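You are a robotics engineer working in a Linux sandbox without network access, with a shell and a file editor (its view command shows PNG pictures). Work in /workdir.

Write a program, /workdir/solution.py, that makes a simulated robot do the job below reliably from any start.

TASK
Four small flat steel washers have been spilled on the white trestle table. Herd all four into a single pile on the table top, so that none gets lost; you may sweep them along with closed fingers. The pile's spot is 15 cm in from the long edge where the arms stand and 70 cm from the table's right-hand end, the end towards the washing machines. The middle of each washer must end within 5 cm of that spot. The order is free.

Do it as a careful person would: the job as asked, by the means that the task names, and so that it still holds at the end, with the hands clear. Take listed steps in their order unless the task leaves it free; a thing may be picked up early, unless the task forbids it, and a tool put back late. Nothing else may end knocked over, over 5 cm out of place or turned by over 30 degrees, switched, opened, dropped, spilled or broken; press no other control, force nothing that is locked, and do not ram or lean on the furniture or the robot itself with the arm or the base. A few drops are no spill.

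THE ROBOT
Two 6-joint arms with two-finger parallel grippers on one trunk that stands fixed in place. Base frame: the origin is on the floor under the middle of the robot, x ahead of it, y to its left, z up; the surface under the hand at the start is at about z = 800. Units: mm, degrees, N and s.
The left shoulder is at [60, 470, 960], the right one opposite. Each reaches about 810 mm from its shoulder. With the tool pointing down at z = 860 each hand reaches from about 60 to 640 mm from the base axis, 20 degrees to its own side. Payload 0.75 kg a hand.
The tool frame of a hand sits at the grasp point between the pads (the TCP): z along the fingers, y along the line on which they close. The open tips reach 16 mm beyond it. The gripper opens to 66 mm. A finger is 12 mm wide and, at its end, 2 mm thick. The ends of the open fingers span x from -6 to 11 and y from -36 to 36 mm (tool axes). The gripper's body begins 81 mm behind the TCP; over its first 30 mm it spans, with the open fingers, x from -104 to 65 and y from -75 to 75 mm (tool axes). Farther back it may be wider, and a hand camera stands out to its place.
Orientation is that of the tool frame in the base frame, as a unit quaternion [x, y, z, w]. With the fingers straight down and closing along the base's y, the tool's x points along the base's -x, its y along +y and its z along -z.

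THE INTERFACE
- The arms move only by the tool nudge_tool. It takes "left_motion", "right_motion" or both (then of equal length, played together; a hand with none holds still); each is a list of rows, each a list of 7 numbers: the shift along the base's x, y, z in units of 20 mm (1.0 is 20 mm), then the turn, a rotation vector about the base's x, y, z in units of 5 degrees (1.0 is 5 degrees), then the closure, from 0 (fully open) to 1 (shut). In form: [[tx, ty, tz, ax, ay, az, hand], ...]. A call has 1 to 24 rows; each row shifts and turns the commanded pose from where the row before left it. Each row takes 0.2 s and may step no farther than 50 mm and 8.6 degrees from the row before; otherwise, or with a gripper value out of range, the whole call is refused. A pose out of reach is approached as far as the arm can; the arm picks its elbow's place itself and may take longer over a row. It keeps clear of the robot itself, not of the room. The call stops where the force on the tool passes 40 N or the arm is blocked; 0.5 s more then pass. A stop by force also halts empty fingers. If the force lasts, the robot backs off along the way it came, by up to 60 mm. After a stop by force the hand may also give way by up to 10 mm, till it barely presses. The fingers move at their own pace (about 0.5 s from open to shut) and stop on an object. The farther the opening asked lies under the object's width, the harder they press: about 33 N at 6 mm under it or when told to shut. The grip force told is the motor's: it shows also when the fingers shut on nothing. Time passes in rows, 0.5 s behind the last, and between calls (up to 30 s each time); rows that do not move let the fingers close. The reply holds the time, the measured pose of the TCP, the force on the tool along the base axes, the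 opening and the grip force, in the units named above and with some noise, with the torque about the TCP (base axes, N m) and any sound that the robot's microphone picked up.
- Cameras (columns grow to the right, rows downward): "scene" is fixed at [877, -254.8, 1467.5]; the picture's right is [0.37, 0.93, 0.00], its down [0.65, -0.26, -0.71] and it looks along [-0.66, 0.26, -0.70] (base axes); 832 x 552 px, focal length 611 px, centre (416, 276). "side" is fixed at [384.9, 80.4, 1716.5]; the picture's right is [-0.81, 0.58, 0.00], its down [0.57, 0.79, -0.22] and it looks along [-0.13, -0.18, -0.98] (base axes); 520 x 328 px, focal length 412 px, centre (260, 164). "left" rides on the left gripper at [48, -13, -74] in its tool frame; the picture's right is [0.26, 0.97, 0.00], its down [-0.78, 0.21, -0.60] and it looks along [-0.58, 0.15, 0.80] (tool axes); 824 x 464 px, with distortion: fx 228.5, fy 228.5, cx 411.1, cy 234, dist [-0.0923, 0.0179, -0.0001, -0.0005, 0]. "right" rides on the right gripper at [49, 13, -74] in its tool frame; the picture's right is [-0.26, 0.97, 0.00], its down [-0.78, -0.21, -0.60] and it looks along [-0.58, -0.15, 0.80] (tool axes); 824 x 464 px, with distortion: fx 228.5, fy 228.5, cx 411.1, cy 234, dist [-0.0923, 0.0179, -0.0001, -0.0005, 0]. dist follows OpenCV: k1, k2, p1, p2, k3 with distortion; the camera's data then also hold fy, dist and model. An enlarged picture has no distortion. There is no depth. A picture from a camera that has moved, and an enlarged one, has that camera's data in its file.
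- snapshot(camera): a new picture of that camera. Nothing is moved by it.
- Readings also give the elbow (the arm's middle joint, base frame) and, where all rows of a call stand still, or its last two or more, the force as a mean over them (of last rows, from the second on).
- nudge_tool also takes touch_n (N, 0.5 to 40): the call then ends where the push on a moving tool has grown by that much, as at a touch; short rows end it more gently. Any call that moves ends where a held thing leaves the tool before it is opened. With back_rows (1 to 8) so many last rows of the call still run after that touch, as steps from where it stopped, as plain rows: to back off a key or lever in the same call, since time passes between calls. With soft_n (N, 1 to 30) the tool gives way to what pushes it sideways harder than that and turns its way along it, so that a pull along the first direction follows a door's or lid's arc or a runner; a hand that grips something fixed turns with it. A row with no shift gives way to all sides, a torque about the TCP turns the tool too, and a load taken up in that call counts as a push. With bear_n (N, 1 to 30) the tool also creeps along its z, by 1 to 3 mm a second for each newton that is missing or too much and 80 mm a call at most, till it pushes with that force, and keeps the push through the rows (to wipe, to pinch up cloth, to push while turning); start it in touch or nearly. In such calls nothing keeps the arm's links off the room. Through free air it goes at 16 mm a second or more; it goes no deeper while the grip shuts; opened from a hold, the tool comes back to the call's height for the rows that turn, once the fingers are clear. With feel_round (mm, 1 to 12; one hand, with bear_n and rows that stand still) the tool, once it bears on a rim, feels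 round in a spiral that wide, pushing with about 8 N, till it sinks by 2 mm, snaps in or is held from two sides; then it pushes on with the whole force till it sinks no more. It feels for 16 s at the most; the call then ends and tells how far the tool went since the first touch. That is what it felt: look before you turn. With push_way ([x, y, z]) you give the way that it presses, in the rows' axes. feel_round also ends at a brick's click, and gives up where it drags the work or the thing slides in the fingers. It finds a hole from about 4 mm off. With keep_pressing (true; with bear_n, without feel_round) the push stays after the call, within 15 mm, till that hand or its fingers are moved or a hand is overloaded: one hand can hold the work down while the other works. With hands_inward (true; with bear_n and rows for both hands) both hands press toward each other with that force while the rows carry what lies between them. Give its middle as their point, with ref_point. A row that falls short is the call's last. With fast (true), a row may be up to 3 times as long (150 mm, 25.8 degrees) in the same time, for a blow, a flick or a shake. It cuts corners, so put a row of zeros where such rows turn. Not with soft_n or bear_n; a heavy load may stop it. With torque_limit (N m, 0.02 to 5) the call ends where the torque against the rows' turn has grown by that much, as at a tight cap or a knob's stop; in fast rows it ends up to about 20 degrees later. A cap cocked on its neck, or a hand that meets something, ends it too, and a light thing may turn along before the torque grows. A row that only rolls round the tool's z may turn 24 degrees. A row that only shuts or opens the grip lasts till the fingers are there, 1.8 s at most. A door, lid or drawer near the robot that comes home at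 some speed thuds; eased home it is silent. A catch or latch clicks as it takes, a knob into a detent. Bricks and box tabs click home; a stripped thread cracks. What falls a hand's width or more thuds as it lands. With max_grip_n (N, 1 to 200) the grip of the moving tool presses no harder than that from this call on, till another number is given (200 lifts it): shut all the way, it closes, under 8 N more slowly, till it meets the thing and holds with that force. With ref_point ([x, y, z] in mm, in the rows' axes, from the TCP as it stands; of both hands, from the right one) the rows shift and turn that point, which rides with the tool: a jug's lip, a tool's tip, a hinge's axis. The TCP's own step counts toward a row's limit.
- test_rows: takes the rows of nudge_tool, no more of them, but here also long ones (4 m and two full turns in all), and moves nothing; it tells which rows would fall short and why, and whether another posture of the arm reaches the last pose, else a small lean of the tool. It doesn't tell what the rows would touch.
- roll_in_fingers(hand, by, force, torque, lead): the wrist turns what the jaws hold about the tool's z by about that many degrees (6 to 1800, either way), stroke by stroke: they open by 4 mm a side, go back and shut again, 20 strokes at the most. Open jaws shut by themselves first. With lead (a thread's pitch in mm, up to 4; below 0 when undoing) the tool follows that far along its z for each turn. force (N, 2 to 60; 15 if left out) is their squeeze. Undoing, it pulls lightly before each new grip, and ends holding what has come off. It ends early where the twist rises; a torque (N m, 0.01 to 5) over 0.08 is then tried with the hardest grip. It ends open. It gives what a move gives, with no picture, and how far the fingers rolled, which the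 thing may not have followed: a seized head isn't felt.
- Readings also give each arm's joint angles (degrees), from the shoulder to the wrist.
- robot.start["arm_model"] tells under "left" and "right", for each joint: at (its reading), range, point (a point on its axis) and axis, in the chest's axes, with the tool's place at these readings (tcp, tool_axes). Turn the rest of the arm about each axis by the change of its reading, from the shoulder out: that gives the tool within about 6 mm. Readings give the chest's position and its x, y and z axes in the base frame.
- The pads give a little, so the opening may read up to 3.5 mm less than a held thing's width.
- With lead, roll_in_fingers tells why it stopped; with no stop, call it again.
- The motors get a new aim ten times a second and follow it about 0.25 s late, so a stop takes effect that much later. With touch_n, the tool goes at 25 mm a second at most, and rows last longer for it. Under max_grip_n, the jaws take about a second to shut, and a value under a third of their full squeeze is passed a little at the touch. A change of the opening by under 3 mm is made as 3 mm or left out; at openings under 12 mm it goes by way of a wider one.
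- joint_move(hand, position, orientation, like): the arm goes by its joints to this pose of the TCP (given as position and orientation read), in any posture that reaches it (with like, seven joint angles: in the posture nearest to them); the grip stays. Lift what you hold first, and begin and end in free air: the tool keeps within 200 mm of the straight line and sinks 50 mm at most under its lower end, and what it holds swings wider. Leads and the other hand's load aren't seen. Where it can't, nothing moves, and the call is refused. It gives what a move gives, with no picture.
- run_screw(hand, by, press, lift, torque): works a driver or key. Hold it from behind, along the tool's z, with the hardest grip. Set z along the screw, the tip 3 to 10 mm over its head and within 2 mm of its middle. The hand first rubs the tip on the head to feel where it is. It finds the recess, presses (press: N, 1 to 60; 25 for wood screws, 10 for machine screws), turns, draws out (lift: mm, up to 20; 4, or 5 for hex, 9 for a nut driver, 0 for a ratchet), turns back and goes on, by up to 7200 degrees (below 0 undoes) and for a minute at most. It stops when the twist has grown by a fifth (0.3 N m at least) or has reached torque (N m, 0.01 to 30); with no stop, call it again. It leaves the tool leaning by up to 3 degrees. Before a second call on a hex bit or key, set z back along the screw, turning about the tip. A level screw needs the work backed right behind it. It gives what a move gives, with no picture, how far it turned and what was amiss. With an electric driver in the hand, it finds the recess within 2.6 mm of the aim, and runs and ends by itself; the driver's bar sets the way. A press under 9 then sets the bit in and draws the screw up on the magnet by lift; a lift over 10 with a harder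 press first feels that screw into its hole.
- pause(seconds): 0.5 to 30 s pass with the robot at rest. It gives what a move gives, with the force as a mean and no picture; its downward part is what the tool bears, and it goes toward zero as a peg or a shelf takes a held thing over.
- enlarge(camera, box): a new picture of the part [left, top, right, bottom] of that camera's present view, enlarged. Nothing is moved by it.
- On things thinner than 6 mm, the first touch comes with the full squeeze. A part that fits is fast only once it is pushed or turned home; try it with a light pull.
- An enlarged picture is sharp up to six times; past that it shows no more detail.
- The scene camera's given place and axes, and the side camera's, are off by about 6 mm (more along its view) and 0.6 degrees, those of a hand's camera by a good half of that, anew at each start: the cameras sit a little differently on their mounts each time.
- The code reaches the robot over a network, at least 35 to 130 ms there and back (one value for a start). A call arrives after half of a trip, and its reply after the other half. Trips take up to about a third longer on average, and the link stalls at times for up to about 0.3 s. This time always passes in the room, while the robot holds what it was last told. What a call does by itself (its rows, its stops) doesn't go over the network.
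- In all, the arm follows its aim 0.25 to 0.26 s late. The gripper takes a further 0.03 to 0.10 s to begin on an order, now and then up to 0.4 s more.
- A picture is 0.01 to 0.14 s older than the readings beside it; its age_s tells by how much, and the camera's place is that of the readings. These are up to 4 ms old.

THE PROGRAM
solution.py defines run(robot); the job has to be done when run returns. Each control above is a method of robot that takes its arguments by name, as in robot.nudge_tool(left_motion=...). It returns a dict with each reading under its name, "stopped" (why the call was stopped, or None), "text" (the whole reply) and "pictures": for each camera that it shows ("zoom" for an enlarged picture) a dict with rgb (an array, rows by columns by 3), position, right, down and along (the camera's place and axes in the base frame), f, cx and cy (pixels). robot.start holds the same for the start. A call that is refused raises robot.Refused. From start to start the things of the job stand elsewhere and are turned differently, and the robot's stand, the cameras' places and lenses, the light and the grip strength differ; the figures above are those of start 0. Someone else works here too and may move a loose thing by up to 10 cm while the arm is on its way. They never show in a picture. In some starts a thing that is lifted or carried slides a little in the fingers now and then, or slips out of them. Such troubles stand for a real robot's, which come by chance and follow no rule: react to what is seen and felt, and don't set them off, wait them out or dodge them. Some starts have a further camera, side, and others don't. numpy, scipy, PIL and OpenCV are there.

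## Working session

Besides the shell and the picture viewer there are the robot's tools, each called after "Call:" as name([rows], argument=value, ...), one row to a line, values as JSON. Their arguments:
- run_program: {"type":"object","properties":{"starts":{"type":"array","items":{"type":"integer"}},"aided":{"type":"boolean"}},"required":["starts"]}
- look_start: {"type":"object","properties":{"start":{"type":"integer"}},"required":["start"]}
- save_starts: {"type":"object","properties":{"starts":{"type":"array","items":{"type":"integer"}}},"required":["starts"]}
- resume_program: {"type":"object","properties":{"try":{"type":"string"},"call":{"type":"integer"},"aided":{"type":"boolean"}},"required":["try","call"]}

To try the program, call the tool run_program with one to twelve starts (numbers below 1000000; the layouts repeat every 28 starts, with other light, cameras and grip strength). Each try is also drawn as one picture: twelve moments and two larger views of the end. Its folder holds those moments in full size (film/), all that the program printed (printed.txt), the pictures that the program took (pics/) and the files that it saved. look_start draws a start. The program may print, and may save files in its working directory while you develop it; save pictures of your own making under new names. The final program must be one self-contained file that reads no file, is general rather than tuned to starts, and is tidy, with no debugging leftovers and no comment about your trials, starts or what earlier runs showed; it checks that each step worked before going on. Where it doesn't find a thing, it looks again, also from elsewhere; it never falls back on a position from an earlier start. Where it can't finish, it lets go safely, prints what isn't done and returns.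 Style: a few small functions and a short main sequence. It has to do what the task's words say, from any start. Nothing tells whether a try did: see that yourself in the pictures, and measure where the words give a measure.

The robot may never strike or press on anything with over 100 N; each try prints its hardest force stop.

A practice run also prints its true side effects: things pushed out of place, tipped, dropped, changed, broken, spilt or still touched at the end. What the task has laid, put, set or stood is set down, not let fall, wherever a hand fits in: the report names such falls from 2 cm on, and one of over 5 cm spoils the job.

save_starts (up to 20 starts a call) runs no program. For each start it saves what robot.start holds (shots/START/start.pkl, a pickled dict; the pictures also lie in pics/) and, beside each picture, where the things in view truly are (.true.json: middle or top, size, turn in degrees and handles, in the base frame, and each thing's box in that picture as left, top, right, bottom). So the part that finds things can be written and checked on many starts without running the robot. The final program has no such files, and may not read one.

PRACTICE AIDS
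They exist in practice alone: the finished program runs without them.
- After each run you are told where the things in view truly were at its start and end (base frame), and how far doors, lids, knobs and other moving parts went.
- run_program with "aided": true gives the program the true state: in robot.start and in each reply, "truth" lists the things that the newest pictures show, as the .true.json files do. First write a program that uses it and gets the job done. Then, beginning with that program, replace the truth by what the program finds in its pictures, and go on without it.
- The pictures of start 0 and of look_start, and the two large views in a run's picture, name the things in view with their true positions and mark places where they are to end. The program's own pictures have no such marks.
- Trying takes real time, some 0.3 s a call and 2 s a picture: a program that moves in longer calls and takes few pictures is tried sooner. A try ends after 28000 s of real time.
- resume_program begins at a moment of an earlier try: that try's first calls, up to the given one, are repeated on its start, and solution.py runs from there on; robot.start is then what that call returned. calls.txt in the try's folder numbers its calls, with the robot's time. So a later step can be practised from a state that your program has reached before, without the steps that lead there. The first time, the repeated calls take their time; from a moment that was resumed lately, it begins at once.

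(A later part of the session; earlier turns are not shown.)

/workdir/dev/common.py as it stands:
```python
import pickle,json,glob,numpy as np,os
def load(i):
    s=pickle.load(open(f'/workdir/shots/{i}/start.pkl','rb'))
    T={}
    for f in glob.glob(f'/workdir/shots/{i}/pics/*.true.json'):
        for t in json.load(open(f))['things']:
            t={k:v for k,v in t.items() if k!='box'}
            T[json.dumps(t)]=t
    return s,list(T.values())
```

View /workdir/dev/m_scene0.png

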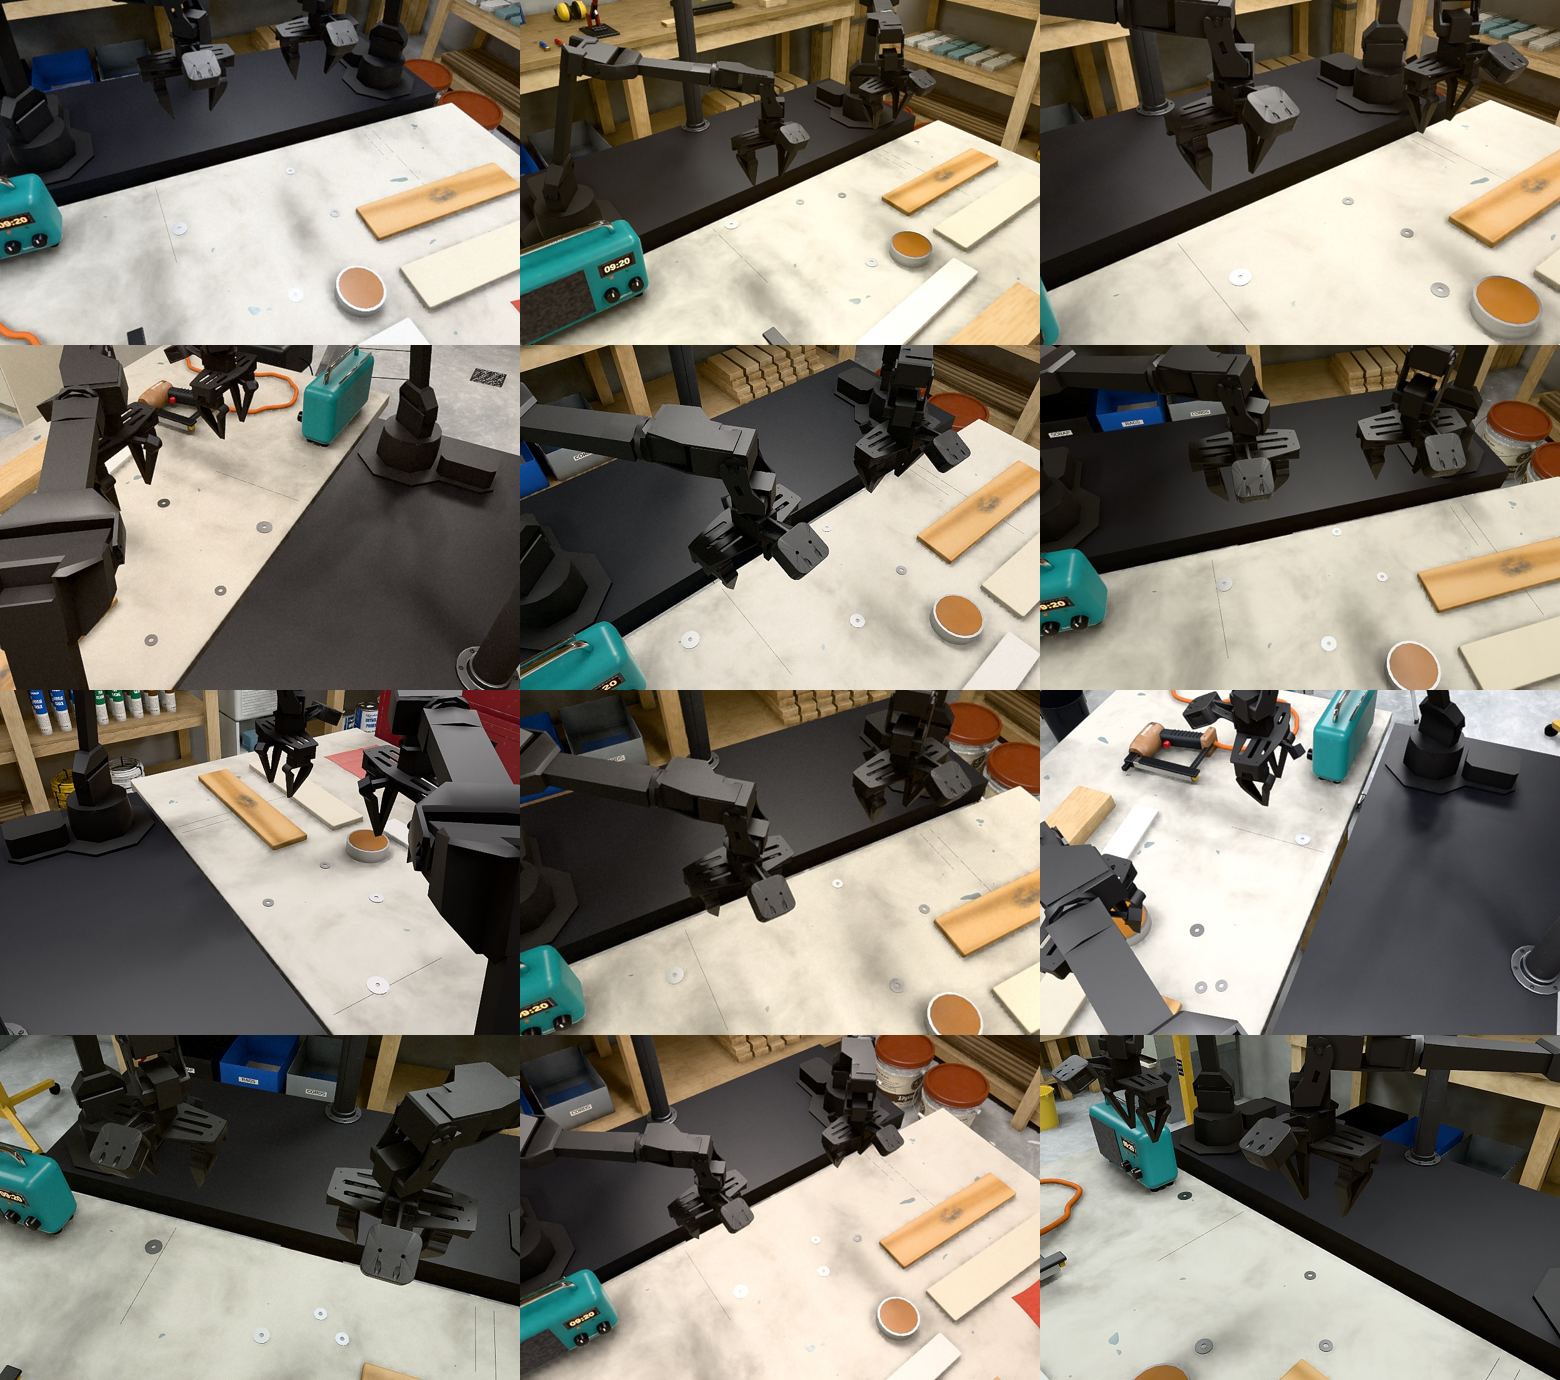

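View /workdir/dev/m_scene1.png

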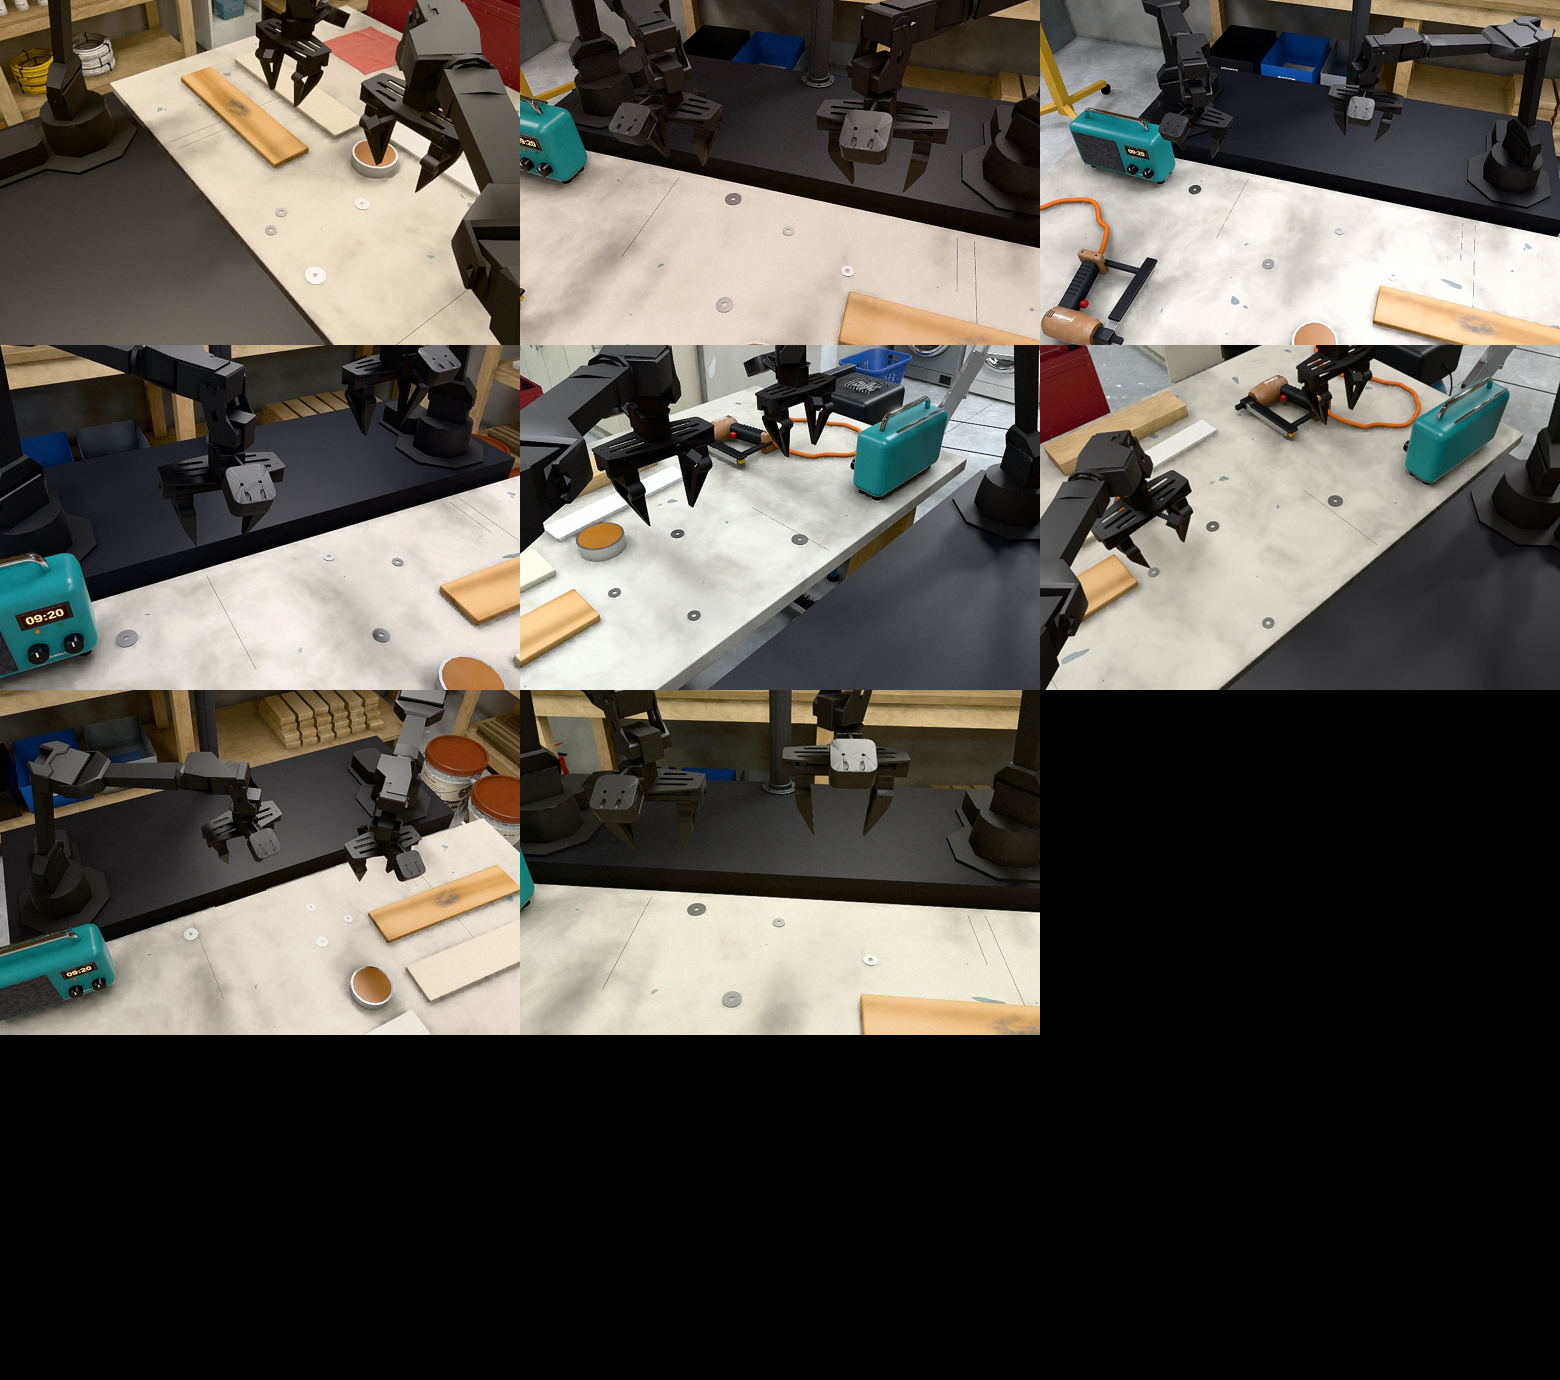

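```bash
cd /workdir; python3 - <<'E'
from PIL import Image
for cam,(w,h) in dict(side=(390,246),right=(412,232)).items():
    im=Image.new('RGB',(w*4,h*5))
    for i in range(20):
        im.paste(Image.open(f'/workdir/shots/{i}/pics/000_{cam}.png').resize((w,h)),((i%4)*w,(i//4)*h))
    im.save(f'/workdir/dev/m_{cam}.png')
E
```

```text
(no output)
```

View /workdir/dev/m_side.png

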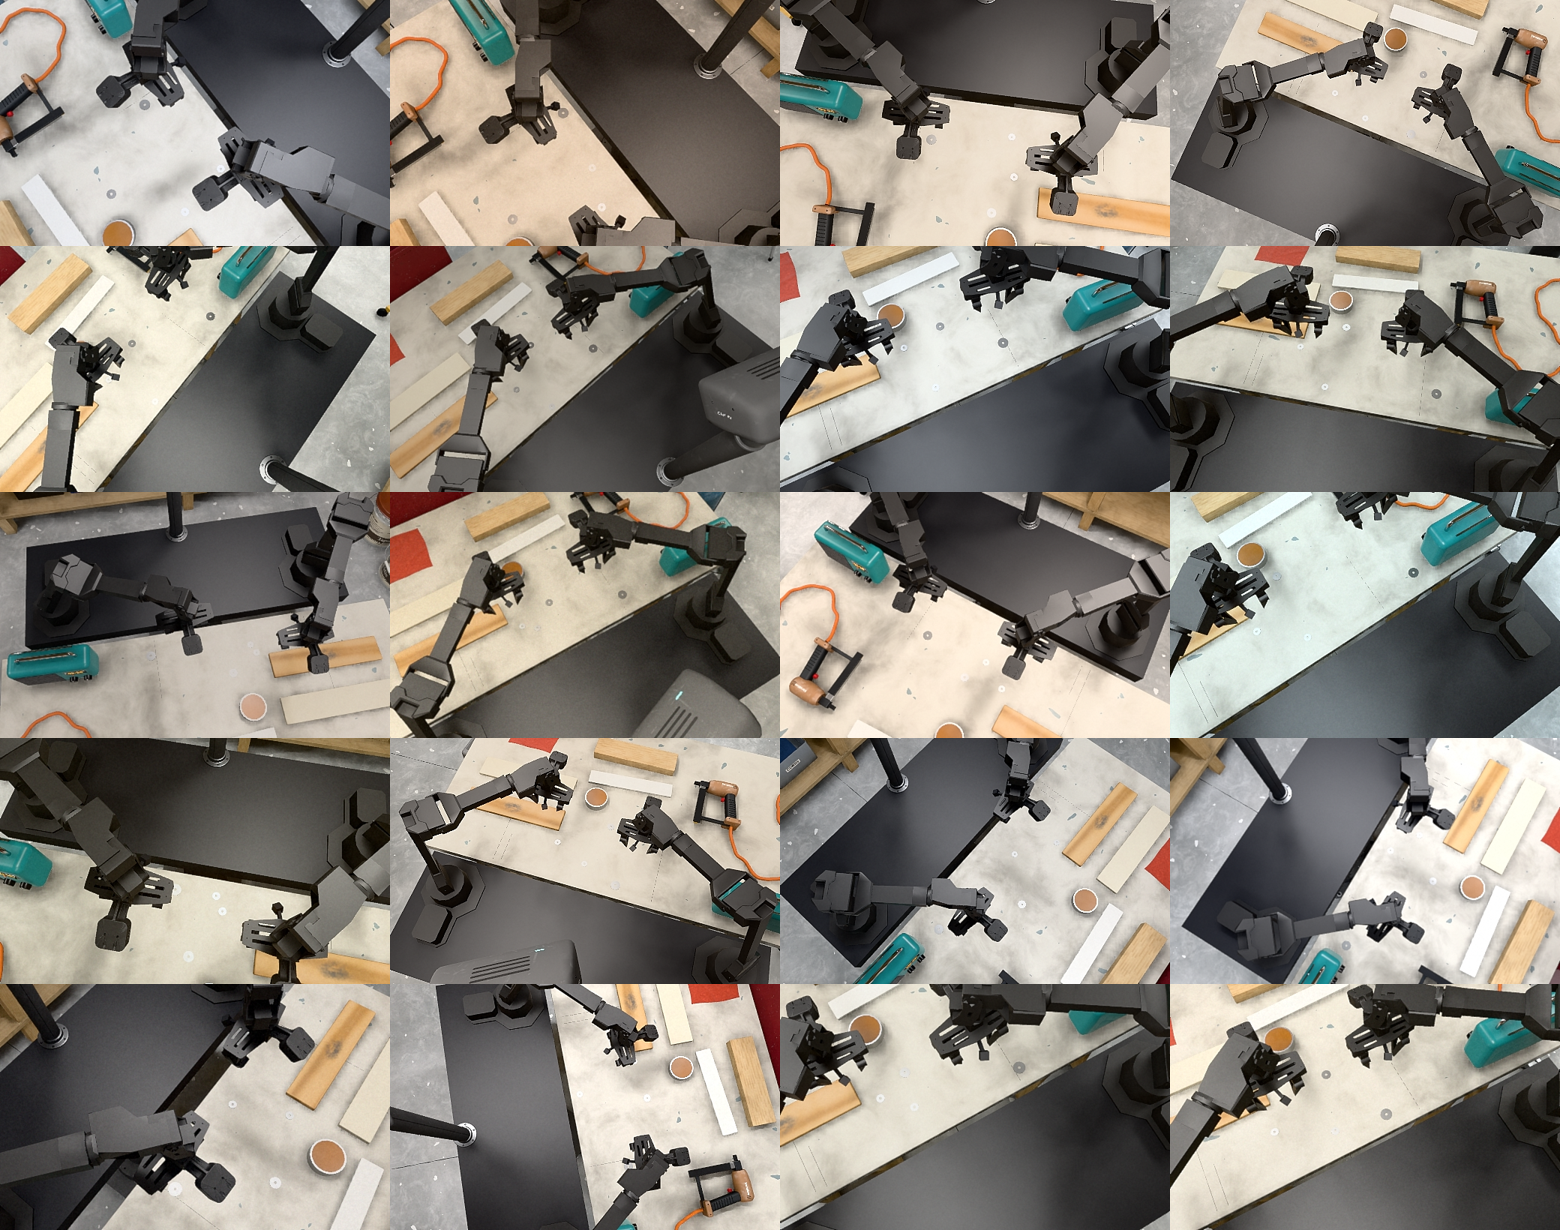

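View /workdir/dev/m_right.png

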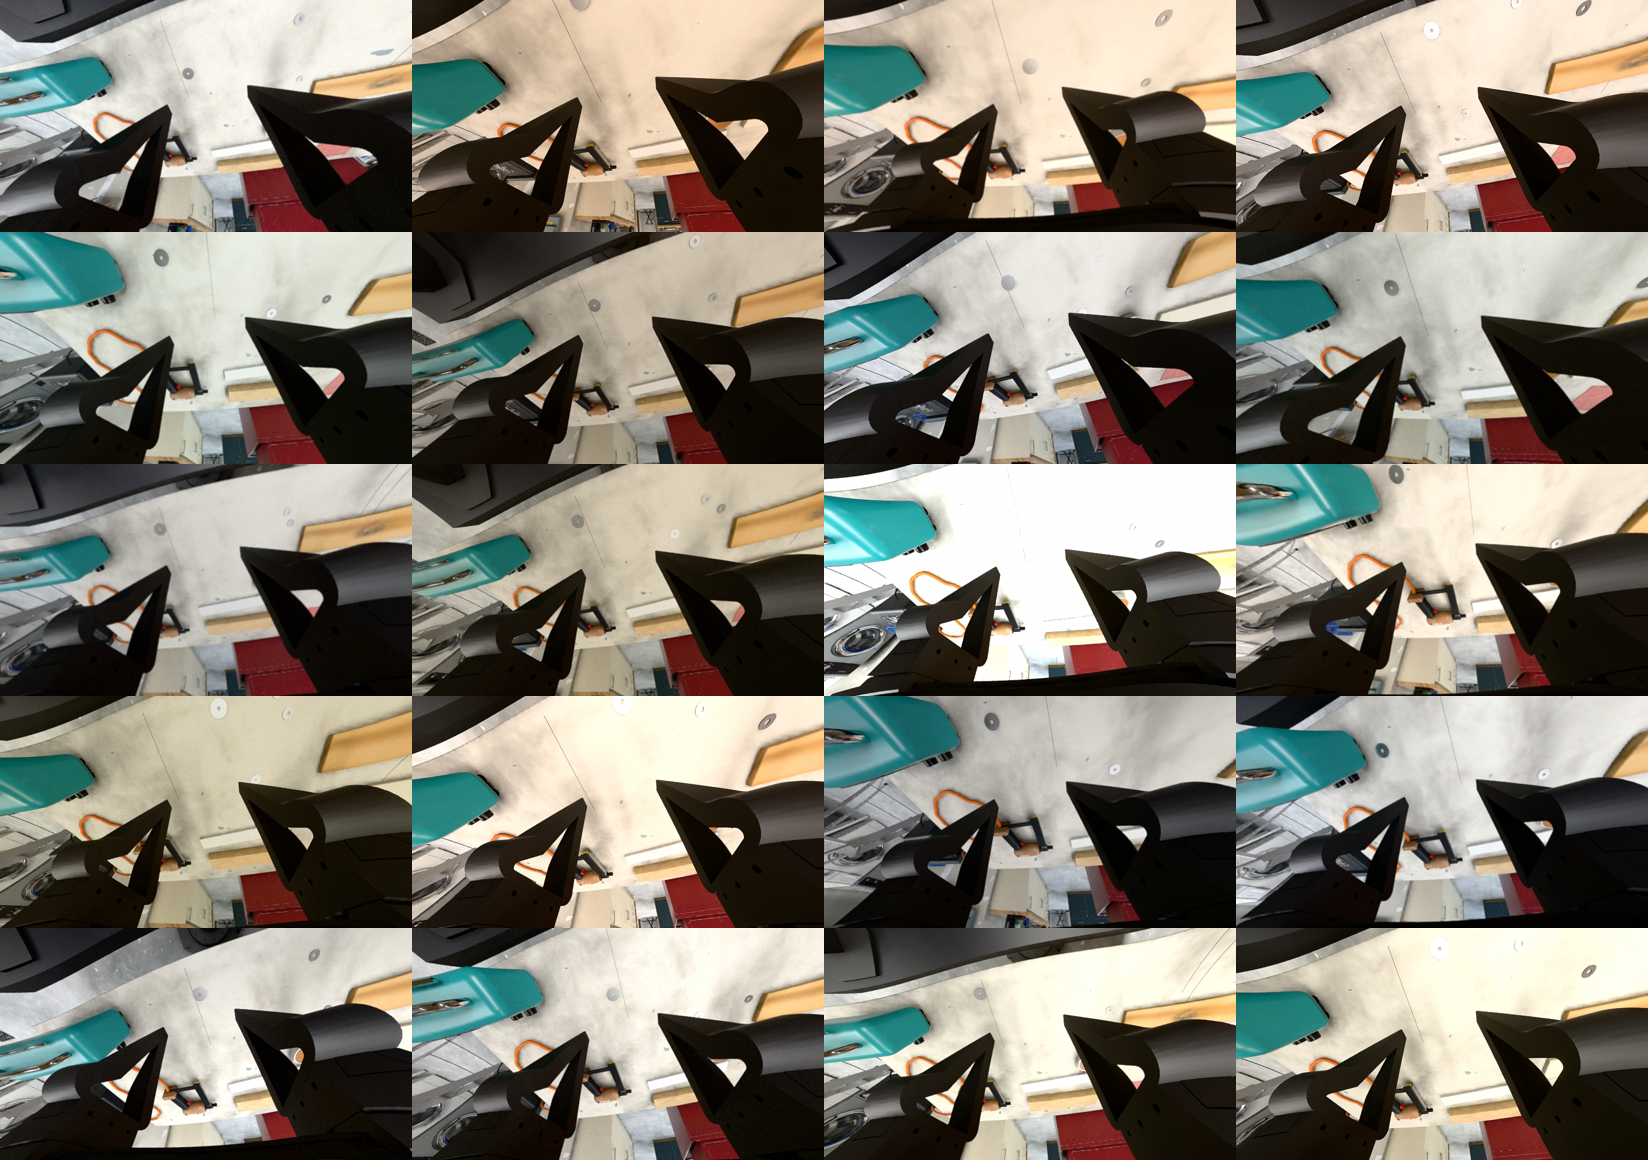

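```bash
cd /workdir; cat >> dev/common.py <<'E'
import cv2
from scipy.spatial.transform import Rotation as Rot
def project(p,P):
    P=np.atleast_2d(np.asarray(P,float)); d=P-p['position']
    z=d@p['along']; x=d@p['right']/z; y=d@p['down']/z
    if 'dist' in p:
        k1,k2,p1,p2,k3=p['dist']; r2=x*x+y*y; g=1+k1*r2+k2*r2**2+k3*r2**3
        x,y=x*g+2*p1*x*y+p2*(r2+2*x*x), y*g+p1*(r2+2*y*y)+2*p2*x*y
    return np.c_[p['cx']+p['f']*x,p['cy']+p.get('fy',p['f'])*y]
E
cat > /tmp/a.py <<'E'
import sys; sys.path.insert(0,'/workdir/dev')
from common import *
np.set_printoptions(precision=2,suppress=True,linewidth=200)
for i in range(20):
    s,T=load(i)
    for c in ['left','right']:
        p=s['pictures'][c]; R=Rot.from_quat(s[c+'_orientation']).as_matrix()
        print(i,c,R.T@(p['position']-s[c+'_position']),R.T@p['along'],R.T@p['right'],p['f'],p['cx'],p['cy'],p['dist'][:2],end=' ')
        j=json.load(open(f'/workdir/shots/{i}/pics/000_{c}.true.json'))['things']
        for t in j:
            if 'washer' in t['name'] and 'box' in t:
                b=t['box']; print(project(p,t['centre'])[0]-[(b[0]+b[2])/2,(b[1]+b[3])/2],end='')
        print()
for i in range(20):
    s,T=load(i)
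    for c in ['scene','side']:
        p=s['pictures'][c]
        print(i,c,end=' ')
        j=json.load(open(f'/workdir/shots/{i}/pics/000_{c}.true.json'))['things']
        for t in j:
            if 'washer' in t['name'] and 'box' in t:
                b=t['box']; print(project(p,t['centre'])[0]-[(b[0]+b[2])/2,(b[1]+b[3])/2],end='')
        print()
E
python3 /tmp/a.py
```

```text
0 left [ 48.21 -13.17 -72.75] [-0.58  0.15  0.8 ] [0.26 0.97 0.  ] 228.5 411.1 234.0 [-0.09  0.02] [ 8.13 -7.65][  1.55 -18.94][ 2.09 -6.55]
0 right [ 47.86  13.75 -73.5 ] [-0.58 -0.15  0.8 ] [-0.26  0.97  0.  ] 228.5 411.1 234.0 [-0.09  0.02] [-15.76   8.5 ][-0.38  8.45][-0.24  2.59][-8.06  0.85]
1 left [ 47.78 -12.47 -72.95] [-0.58  0.15  0.8 ] [ 0.25  0.97 -0.  ] 228.5 411.1 234.0 [-0.09  0.02] [19.38 26.35]
1 right [ 48.01  13.86 -73.45] [-0.58 -0.15  0.8 ] [-0.26  0.97 -0.  ] 228.5 411.1 234.0 [-0.09  0.02] [11.91 23.25]
2 left [ 48.35 -13.81 -72.53] [-0.58  0.15  0.8 ] [0.26 0.97 0.  ] 228.5 411.1 234.0 [-0.09  0.02] [-1.29  7.63]
2 right [ 46.82  12.14 -72.14] [-0.58 -0.15  0.8 ] [-0.26  0.97 -0.  ] 228.5 411.1 234.0 [-0.09  0.02] [ 10.46 -22.3 ][1.89 3.01][ 14.13 -11.36]
3 left [ 48.14 -13.12 -72.92] [-0.58  0.15  0.8 ] [ 0.26  0.97 -0.  ] 228.5 411.1 234.0 [-0.09  0.02] [ -0.56 -13.65][ 4.63 -9.69]
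3 right [ 47.79  13.57 -73.36] [-0.58 -0.15  0.8 ] [-0.25  0.97  0.  ] 228.5 411.1 234.0 [-0.09  0.02] [ 17.95 -25.51][  7.96 -12.21][ 7.78 -8.58][ 46.06 -34.42]
4 left [ 48.3  -13.62 -72.59] [-0.58  0.15  0.8 ] [0.26 0.97 0.  ] 228.5 411.1 234.0 [-0.09  0.02] [-8.89  1.59][-6.01  8.47][-8.49  2.86]
4 right [ 47.87  12.36 -73.59] [-0.58 -0.15  0.8 ] [-0.26  0.97 -0.  ] 228.5 411.1 234.0 [-0.09  0.02] [-3.81 17.18][  8.4 -15.3][ 16.69 -33.06]
5 left [ 48.66 -12.32 -72.51] [-0.58  0.15  0.8 ] [ 0.26  0.97 -0.  ] 228.5 411.1 234.0 [-0.09  0.02] [ 20.52 -11.27][  4.3  -33.51][ 8.87 -6.1 ]
5 right [ 49.26  13.62 -73.38] [-0.58 -0.15  0.8 ] [-0.26  0.97  0.  ] 228.5 411.1 234.0 [-0.09  0.02] [2.64 0.87][-6.29 -8.26][-4.61 -3.56][-5.79  3.71]
6 left [ 49.35 -12.72 -72.31] [-0.58  0.15  0.8 ] [ 0.26  0.97 -0.  ] 228.5 411.1 234.0 [-0.09  0.02] [  6.11 -15.05][ 3.25 -1.9 ][ 3.44 -0.1 ]
6 right [ 49.64  12.02 -73.35] [-0.58 -0.15  0.8 ] [-0.26  0.97  0.  ] 228.5 411.1 234.0 [-0.09  0.02] [12.07  2.71][ 0.52 18.49][-1.3  24.27]
7 left [ 48.23 -13.62 -72.32] [-0.57  0.16  0.8 ] [ 0.26  0.97 -0.  ] 228.5 411.1 234.0 [-0.09  0.02] [ 0.68 10.99][ 8.92 10.58][7.99 5.32]
7 right [ 47.32  12.36 -73.44] [-0.57 -0.15  0.81] [-0.26  0.97 -0.  ] 228.5 411.1 234.0 [-0.09  0.02] [-15.79  18.91][-97.05   5.62]
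8 left [ 48.11 -12.01 -72.71] [-0.58  0.15  0.8 ] [0.26 0.97 0.  ] 228.5 411.1 234.0 [-0.09  0.02] [ -8.52 -13.21][-9.8  -8.36][ -7.26 -11.34]
8 right [ 48.74  13.92 -73.48] [-0.58 -0.15  0.8 ] [-0.25  0.97  0.  ] 228.5 411.1 234.0 [-0.09  0.02] [ 12.42 -15.98][6.26 2.53][10.26 -3.69][ 13.5  -14.59]
9 left [ 47.76 -12.77 -72.65] [-0.58  0.15  0.8 ] [0.26 0.97 0.  ] 228.5 411.1 234.0 [-0.09  0.02] [  9.95 -16.85][-59.56 -92.64][  5.42 -18.15][  9.46 -14.24]
9 right [ 48.29  13.71 -73.33] [-0.58 -0.15  0.8 ] [-0.25  0.97 -0.  ] 228.5 411.1 234.0 [-0.09  0.02] [-4.28  4.41][-4.86 -5.94][-4.95  1.71][-6.06  5.23]
10 left [ 48.26 -13.21 -72.72] [-0.58  0.15  0.8 ] [ 0.26  0.97 -0.  ] 228.5 411.1 234.0 [-0.09  0.02] [-0.37  2.45][ 2.06 13.49][1.49 6.13][1.98 0.8 ]
10 right [ 47.89  12.81 -73.78] [-0.58 -0.15  0.8 ] [-0.26  0.97 -0.  ] 228.5 411.1 234.0 [-0.09  0.02] [  0.42 -17.4 ][-1.92  4.08][ 2.74 -3.37][  9.32 -23.8 ]
11 left [ 48.81 -13.47 -72.85] [-0.58  0.15  0.8 ] [0.26 0.97 0.  ] 228.5 411.1 234.0 [-0.09  0.02] [ 9.72 -0.4 ][7.52 0.29]
11 right [ 49.58  12.46 -72.58] [-0.58 -0.15  0.8 ] [-0.25  0.97  0.  ] 228.5 411.1 234.0 [-0.09  0.02] [-16.38  23.37][-24.43   4.42]
12 left [ 48.81 -12.41 -72.71] [-0.57  0.15  0.8 ] [ 0.26  0.97 -0.  ] 228.5 411.1 234.0 [-0.09  0.02] [-3.95 -3.29][ -7.78 -16.49]
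12 right [ 49.54  12.96 -73.74] [-0.58 -0.15  0.8 ] [-0.26  0.97  0.  ] 228.5 411.1 234.0 [-0.09  0.02] [  1.06 -16.61][-1.09 -0.9 ][ 2.33 -1.32][ 0.82 -5.19]
13 left [ 49.1  -11.82 -72.61] [-0.58  0.15  0.8 ] [ 0.26  0.97 -0.  ] 228.5 411.1 234.0 [-0.09  0.02] [36.91 20.75][16.23  7.09][16.72 24.93]
13 right [ 49.79  13.16 -73.64] [-0.58 -0.15  0.8 ] [-0.26  0.97  0.  ] 228.5 411.1 234.0 [-0.09  0.02] [12.46 11.95][14.66 -1.75][ 5.71 22.25]
14 left [ 48.21 -12.07 -72.44] [-0.58  0.15  0.8 ] [ 0.26  0.97 -0.  ] 228.5 411.1 234.0 [-0.09  0.02] [-10.03  -2.84][-24.31  12.91][-5.47 -6.31]
14 right [ 49.44  14.16 -73.19] [-0.58 -0.15  0.8 ] [-0.25  0.97 -0.  ] 228.5 411.1 234.0 [-0.09  0.02] [-14.62  19.94][-23.22  13.34]
15 left [ 47.94 -13.07 -72.65] [-0.58  0.15  0.8 ] [0.26 0.97 0.  ] 228.5 411.1 234.0 [-0.09  0.02] [10.64  8.73][85.6  48.23][6.39 3.43][9.03 6.18]
15 right [ 47.24  13.21 -73.44] [-0.58 -0.15  0.8 ] [-0.26  0.97 -0.  ] 228.5 411.1 234.0 [-0.09  0.02] [-16.5   3.5][-22.9  10.5]
16 left [ 47.94 -13.67 -72.45] [-0.58  0.15  0.8 ] [ 0.26  0.97 -0.  ] 228.5 411.1 234.0 [-0.09  0.02] [ 5.03 -1.47][  0.09 -15.04][-0.42  0.53]
16 right [ 47.02  12.36 -73.45] [-0.58 -0.15  0.8 ] [-0.26  0.97  0.  ] 228.5 411.1 234.0 [-0.09  0.02] [12.51  1.22][ 1.74 -6.82][1.42 9.34]
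17 left [ 49.3  -12.91 -72.72] [-0.58  0.15  0.8 ] [ 0.25  0.97 -0.  ] 228.5 411.1 234.0 [-0.09  0.02] [ 6.43 -8.04]
17 right [ 49.19  12.41 -73.41] [-0.58 -0.15  0.8 ] [-0.26  0.97  0.  ] 228.5 411.1 234.0 [-0.09  0.02] [ -3.11 -12.31][ 2.26 -5.43][ 9.16 -7.54]
18 left [ 49.63 -12.91 -72.71] [-0.58  0.15  0.8 ] [0.26 0.97 0.  ] 228.5 411.1 234.0 [-0.09  0.02] [11.39  0.33][3.26 3.79][4.36 9.51]
18 right [ 49.32  12.27 -73.53] [-0.58 -0.15  0.8 ] [-0.25  0.97  0.  ] 228.5 411.1 234.0 [-0.09  0.02] [ 13.29 -24.48][ 4.9  -4.45][ 19.41 -24.89]
19 left [ 48.25 -13.37 -72.55] [-0.58  0.16  0.8 ] [ 0.26  0.97 -0.  ] 228.5 411.1 234.0 [-0.09  0.02] [-3.87 10.15][ 1.83 15.04][-2.97  2.77]
19 right [ 47.92  12.33 -73.63] [-0.58 -0.15  0.8 ] [-0.25  0.97 -0.  ] 228.5 411.1 234.0 [-0.09  0.02] [  7.11 -20.65][ -3.42 -11.69][ 24.81 -24.45]
0 scene [4.35 5.36][5.13 5.71][6.22 4.84][5.12 4.49]
0 side [-1.69  1.04][-1.98 -0.45][-2.98  0.59][-2.8   0.79]
1 scene [ 0.94 -1.99][ 1.41 -2.91][-1.06 -2.47][ 0.19 -1.59]
1 side [-2.35  1.42][-2.36  1.05][-2.5   1.83][-2.55  1.53]
2 scene [-1.11  2.48][-0.76  0.9 ][-5.47  1.29][-3.29  2.35]
2 side [-0.39  0.88][0.33 0.11][-0.27  0.4 ][-0.23  0.53]
3 scene [-11.69   9.18][-11.17   7.7 ][-12.71   7.59][-13.28  11.05]
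3 side [1.22 1.87][1.71 2.13][1.48 1.84][1.11 2.3 ]
4 scene [-1.12  3.67][-1.19  3.75][-0.58  4.01][-0.35  3.62]
4 side [ 1.85 -0.3 ][0.99 0.81][2.32 0.53][2.34 0.28]
5 scene [8.89 1.04][11.77  0.89][10.12 -0.54][8.7  0.36]
5 side [-1.4   0.46][-1.42  0.77][-2.51  0.14][-1.67  0.47]
6 scene [2.37 4.72][4.6  7.99][4.58 5.34][3.22 4.16]
6 side [0.93 3.05][2.31 2.62][1.36 2.42][1.17 2.79]
7 scene [3.26 2.58][1.03 4.68][5.9  4.03][4.92 2.39]
7 side [0.29 0.8 ][-0.01  0.99][0.68 1.02][0.23 0.61]
8 scene [-5.28  5.31][-3.6   2.89][-5.49  3.92][-5.81  5.15]
8 side [ 0.88 -2.03][ 1.14 -1.07][ 1.38 -1.68][ 0.98 -1.89]
9 scene [-1.98  3.69][-3.24  3.73][-2.31  4.01][-1.95  3.75]
9 side [-2.67 -1.01][-2.67 -1.23][-2.78 -1.4 ][-3.21 -0.85]
10 scene [-1.55 -0.91][-1.72 -1.58][-1.51 -1.35][-1.79 -1.04]
10 side [-1.33  1.13][-1.37  1.59][-1.86  1.18][-1.51  1.58]
11 scene [7.45 2.28][10.24  1.28][ 9.4 -0.6][6.58 1.71]
11 side [ 0.99 -2.12][-1.96 -1.15][ 1.15 -0.66][ 1.88 -1.44]
12 scene [ 3.34 -0.79][ 2.89 -1.09][3.18 0.66][ 4.09 -0.71]
12 side [ 0.8  -0.69][-0.46 -0.61][ 1.42 -1.7 ][ 0.51 -0.54]
13 scene [-1.87  4.97][-0.42  3.2 ][-2.53  2.3 ][-3.47  5.8 ]
13 side [-0.46 -0.47][-0.76 -0.09][-0.77 -0.03][-0.52 -0.1 ]
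14 scene [-3.08  0.64][-0.57  4.24][-0.87  0.84][-3.85 -1.36]
14 side [-1.32  1.86][-1.76  0.53][-1.92  1.41][-1.46  2.16]
15 scene [ 1.06 -3.14][ 2.68 -2.85][ 0.62 -3.86][ 0.79 -3.14]
15 side [-0.19 -1.54][-0.02 -1.51][ 0.1  -1.32][-0.25 -1.25]
16 scene [3.79 3.36][4.86 2.59][3.75 2.21][2.98 2.46]
16 side [1.76 1.81][2.24 2.58][2.16 2.1 ][1.9  2.15]
17 scene [-4.39  0.99][-5.08  0.84][-5.31  1.6 ][-5.26  1.81]
17 side [ 3.69 -1.01][ 3.75 -0.43][ 4.11 -0.92]
18 scene [1.75 2.85][2.25 2.57][1.7  2.61][1.85 2.37]
18 side [1.87 1.69][3.07 1.63][1.52 1.69][1.48 2.01]
19 scene [ 2.62 -8.32][ 3.31 -7.68][  4.73 -10.08][  1.95 -10.09]
19 side [-1.67 -2.03][-1.38 -1.82][-1.75 -2.13][-1.23 -2.33]
```

```bash
cd /workdir; cat > dev/lib0.py <<'E'
import numpy as np, cv2, json, pickle, time
from scipy.spatial.transform import Rotation as Rot
np.set_printoptions(precision=1,suppress=True,linewidth=200)
DOWN=Rot.from_quat([0,1,0,0])
class B:
    def __init__(s,robot):
        s.r=robot; s.last=robot.start; s.grip={'left':0,'right':0}
    def pos(s,h): return np.array(s.last[h+'_position'])
    def rot(s,h): return Rot.from_quat(s.last[h+'_orientation'])
    def nudge(s,h,d,rv=(0,0,0),n=None,step=30,hold=0,**kw):
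        d=np.array(d,float); rv=np.array(rv,float)
        n=n or int(max(1,np.ceil(np.linalg.norm(d)/step),np.ceil(np.linalg.norm(rv)/7)))
        rows=[[*(d/n/20),*(rv/n/5),s.grip[h]] for _ in range(n)]+[[0]*6+[s.grip[h]]]*hold
        rows=[[float(v) for v in r] for r in rows]
        t=time.time()
        s.last=s.r.nudge_tool(**{h+'_motion':rows},**kw)
        print('nudge',h,d,rv,kw,'->',s.pos(h),(s.rot(h)*DOWN.inv()).as_rotvec(degrees=True),'F',s.last[h+'_ft_force'],'stop',s.last['stopped'],'t',s.last['time_s'],list(s.last.get('pictures',{})))
        return s.last
    def go(s,h,p,R=None,**kw):
        rv=(0,0,0) if R is None else (R*s.rot(h).inv()).as_rotvec(degrees=True)
        return s.nudge(h,np.array(p)-s.pos(h),rv,**kw)
    def washers(s,r=None):
        tr=(r or s.last).get('truth',[])
        if isinstance(tr,dict): tr=tr.get('things',tr)
        return [t for t in tr if 'washer' in t['name']]
E
cat > dev/e1.py <<'E'
def run(robot):
    b=B(robot)
    print(str(robot.start['truth'])[:1500])
    W=b.washers(robot.start)
    w=np.array([t for t in W if t['size'][0]==34][0]['centre'])
    h='right'; b.grip[h]=1
    r=b.nudge(h,[0,0,0],n=4)
    print(r['text']); print(r.keys())
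    b.go(h,[w[0],w[1],900],DOWN)
    b.nudge(h,[0,0,0],n=2)
    b.go(h,[w[0],w[1],850],DOWN)
    b.go(h,[w[0],w[1],835],DOWN)
    b.go(h,[w[0],w[1],835],DOWN)
    r=b.nudge(h,[0,0,-30],n=10,touch_n=3)
    print(r['text'])
    robot.snapshot(camera='scene')
    r=b.nudge(h,[0,0,0],n=5,bear_n=4,push_way=[0,0,-1])
    print(r['text'])
    print([t['centre'] for t in b.washers()])
    for i in range(3):
        r=b.nudge(h,[0,40,0],n=5,bear_n=4,push_way=[0,0,-1])
        print([t['centre'] for t in b.washers()])
    r=b.nudge(h,[40,0,0],n=5,bear_n=4,push_way=[0,0,-1])
    print([t['centre'] for t in b.washers()])
    r=b.nudge(h,[-40,0,0],n=5,bear_n=4,push_way=[0,0,-1])
    print([t['centre'] for t in b.washers()])
    b.nudge(h,[0,0,40])
    b.nudge(h,[0,0,200])
    print([t['centre'] for t in b.washers()])
E
cat dev/lib0.py dev/e1.py > solution.py
```

```text
(no output)
```

Call:
run_program(starts=[0], aided=true)

```text
start 0: the program ran to its end; ended at 21 s after 16 calls; force stops 0; side effects: none; picture: runs/002_start0/film.png
truly, at the start (base frame, mm): fender washer middle [289.0, 69.0, 801.0], turned 135.0 degrees; trestle table top [600.0, -75.0, 800.0], turned -90.0 degrees; fender washer middle [360.0, -226.0, 801.0], turned -63.0 degrees; fender washer middle [589.0, -60.0, 801.0], turned -133.0 degrees; fender washer middle [445.0, 106.0, 801.0], turned -36.0 degrees; radio tuning knob middle [333.0, -483.0, 856.0], turned to 0.0 degrees (shut 0.0, open 270.0); magazine catch middle [574.0, -343.0, 830.0], slid to -0.0 (shut 0.0, open 4.0); oak sill middle [501.0, 350.0, 808.0], turned -90.0 degrees; radio volume knob middle [331.0, -529.0, 856.0], turned to 0.0 degrees (shut 0.0, open 270.0); nailer magazine middle [642.0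, -343.0, 842.0], slid to 0.1 (shut 0.0, open 70.0); wax tin middle [631.0, 50.0, 814.0], turned -90.0 degrees
truly, at the end (base frame, mm): fender washer middle [289.0, 69.0, 801.0], turned 135.0 degrees; trestle table top [600.0, -75.0, 800.0], turned -90.0 degrees; fender washer middle [360.0, -226.0, 801.0], turned -63.0 degrees; fender washer middle [589.0, -60.0, 801.0], turned -133.0 degrees; fender washer middle [445.0, 106.0, 801.0], turned -36.0 degrees; wax tin middle [631.0, 50.0, 814.0], turned -90.0 degrees; nailer magazine middle [642.0, -343.0, 842.0], slid to 0.1 (shut 0.0, open 70.0); oak sill middle [501.0, 350.0, 808.0], turned -90.0 degrees; radio tuning knob middle [333.0, -483.0, 856.0], turned to 0.0 degrees (shut 0.0, open 270.0); door casing piece middle [746.0, -62.0, 807.0], turned -86.0 degrees
truly, parts that move: radio tuning knob turns from 0 (shut) to 270 (open) degrees: 0 at the start, 0 to 0 on the way, 0 at the end; magazine catch slides from 0 (shut) to 4 (open) mm: -0 at the start, -0 to -0 on the way, -0 at the end; radio volume knob turns from 0 (shut) to 270 (open) degrees: 0 at the start, 0 to 0 on the way, 0 at the end; nailer magazine slides from 0 (shut) to 70 (open) mm: 0.1 at the start, 0.1 to 0.1 on the way, 0.1 at the end; nailer trigger slides from 0 (shut) to 6 (open) mm: -0 at the start, -0 to -0 on the way, -0 at the end; nailer nose slides from 0 (shut) to 6 (open) mm: -0 at the start, -0 to -0 on the way, -0 at the end

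left_orientation: [0.0, 1.0, 0.004, -0.004]
left_ft_force: [-1.4, 2.9, -1.0]
left_mean force: [-1.63, 2.44, -1.91]
left_moment: [0.05, 0.0, 0.02]
left_gripper_width: 65.9
left_gripper_force: 0.2
left_joint angles: [60.2, 14.9, 0.0, 69.5, 0.1, 96.2, 60.1]
left_elbow: [127.1, 353.0, 1233.9]
right_position: [359.2, -226.8, 825.8]
right_orientation: [0.002, 1.0, -0.003, -0.004]
right_ft_force: [-1.5, -2.1, 4.9]
right_mean force: [1.37, 0.47, 1.84]
right_moment: [-0.2, 0.18, 0.03]
right_gripper_width: 0.0
right_gripper_force: 25.9
right_joint angles: [39.1, 20.3, 0.0, 110.3, 0.2, 50.0, 39.1]
right_elbow: [183.9, -368.8, 1220.9]
right joints allow a turn about the tool's z of: [130.0, -210.0]
chest position: [-0.0, -0.0, 960.1]
chest axes: [[1.0, 0.0, 0.0], [0.0, 1.0, 0.0], [0.0, 0.0, 1.0]]
[[289.0, 69.0, 801.0], [360.0, -226.0, 801.0], [589.0, -60.0, 801.0], [445.0, 106.0, 801.0]]
nudge right [ 0. 40.  0.] [0. 0. 0.] {'bear_n': 4, 'push_way': [0, 0, -1]} -> [ 360.  -195.9  817.3] [-0.9  0.7  0. ] F [-11.0, -17.3, 10.3] stop None t 12.1 []
[[289.0, 69.0, 801.0], [360.0, -226.0, 801.0], [589.0, -60.0, 801.0], [445.0, 106.0, 801.0]]
nudge right [ 0. 40.  0.] [0. 0. 0.] {'bear_n': 4, 'push_way': [0, 0, -1]} -> [ 360.6 -154.2  817.7] [-0.8  0.6 -0.1] F [-9.3, -13.2, 4.0] stop None t 13.7 []
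[[289.0, 69.0, 801.0], [360.0, -226.0, 801.0], [589.0, -60.0, 801.0], [445.0, 106.0, 801.0]]
nudge right [ 0. 40.  0.] [0. 0. 0.] {'bear_n': 4, 'push_way': [0, 0, -1]} -> [ 361.7 -113.5  818.1] [-0.8  0.5 -0.1] F [-10.1, -16.0, 5.7] stop None t 15.3 []
[[289.0, 69.0, 801.0], [360.0, -226.0, 801.0], [589.0, -60.0, 801.0], [445.0, 106.0, 801.0]]
nudge right [40.  0.  0.] [0. 0. 0.] {'bear_n': 4, 'push_way': [0, 0, -1]} -> [ 392.1 -104.2  817.9] [-0.3  1.1  0.3] F [-16.0, -12.9, 4.8] stop None t 16.9 []
[[289.0, 69.0, 801.0], [360.0, -226.0, 801.0], [589.0, -60.0, 801.0], [445.0, 106.0, 801.0]]
nudge right [-40.   0.   0.] [0. 0. 0.] {'bear_n': 4, 'push_way': [0, 0, -1]} -> [ 375.7 -109.3  818.1] [ 0.2 -1.  -0.8] F [19.4, 11.5, 8.2] stop None t 18.5 []
[[289.0, 69.0, 801.0], [360.0, -226.0, 801.0], [589.0, -60.0, 801.0], [445.0, 106.0, 801.0]]
nudge right [ 0.  0. 40.] [0. 0. 0.] {} -> [ 356.8 -112.6  833.7] [-2.2  1.9  0. ] F [-0.4, -1.7, -9.0] stop None t 19.4 []
nudge right [  0.   0. 200.] [0. 0. 0.] {} -> [ 362.5 -105.2 1037.3] [-1.8  1.6 -0.1] F [-4.1, -5.6, -7.7] stop None t 21.4 []
[[289.0, 69.0, 801.0], [360.0, -226.0, 801.0], [589.0, -60.0, 801.0], [445.0, 106.0, 801.0]]
```

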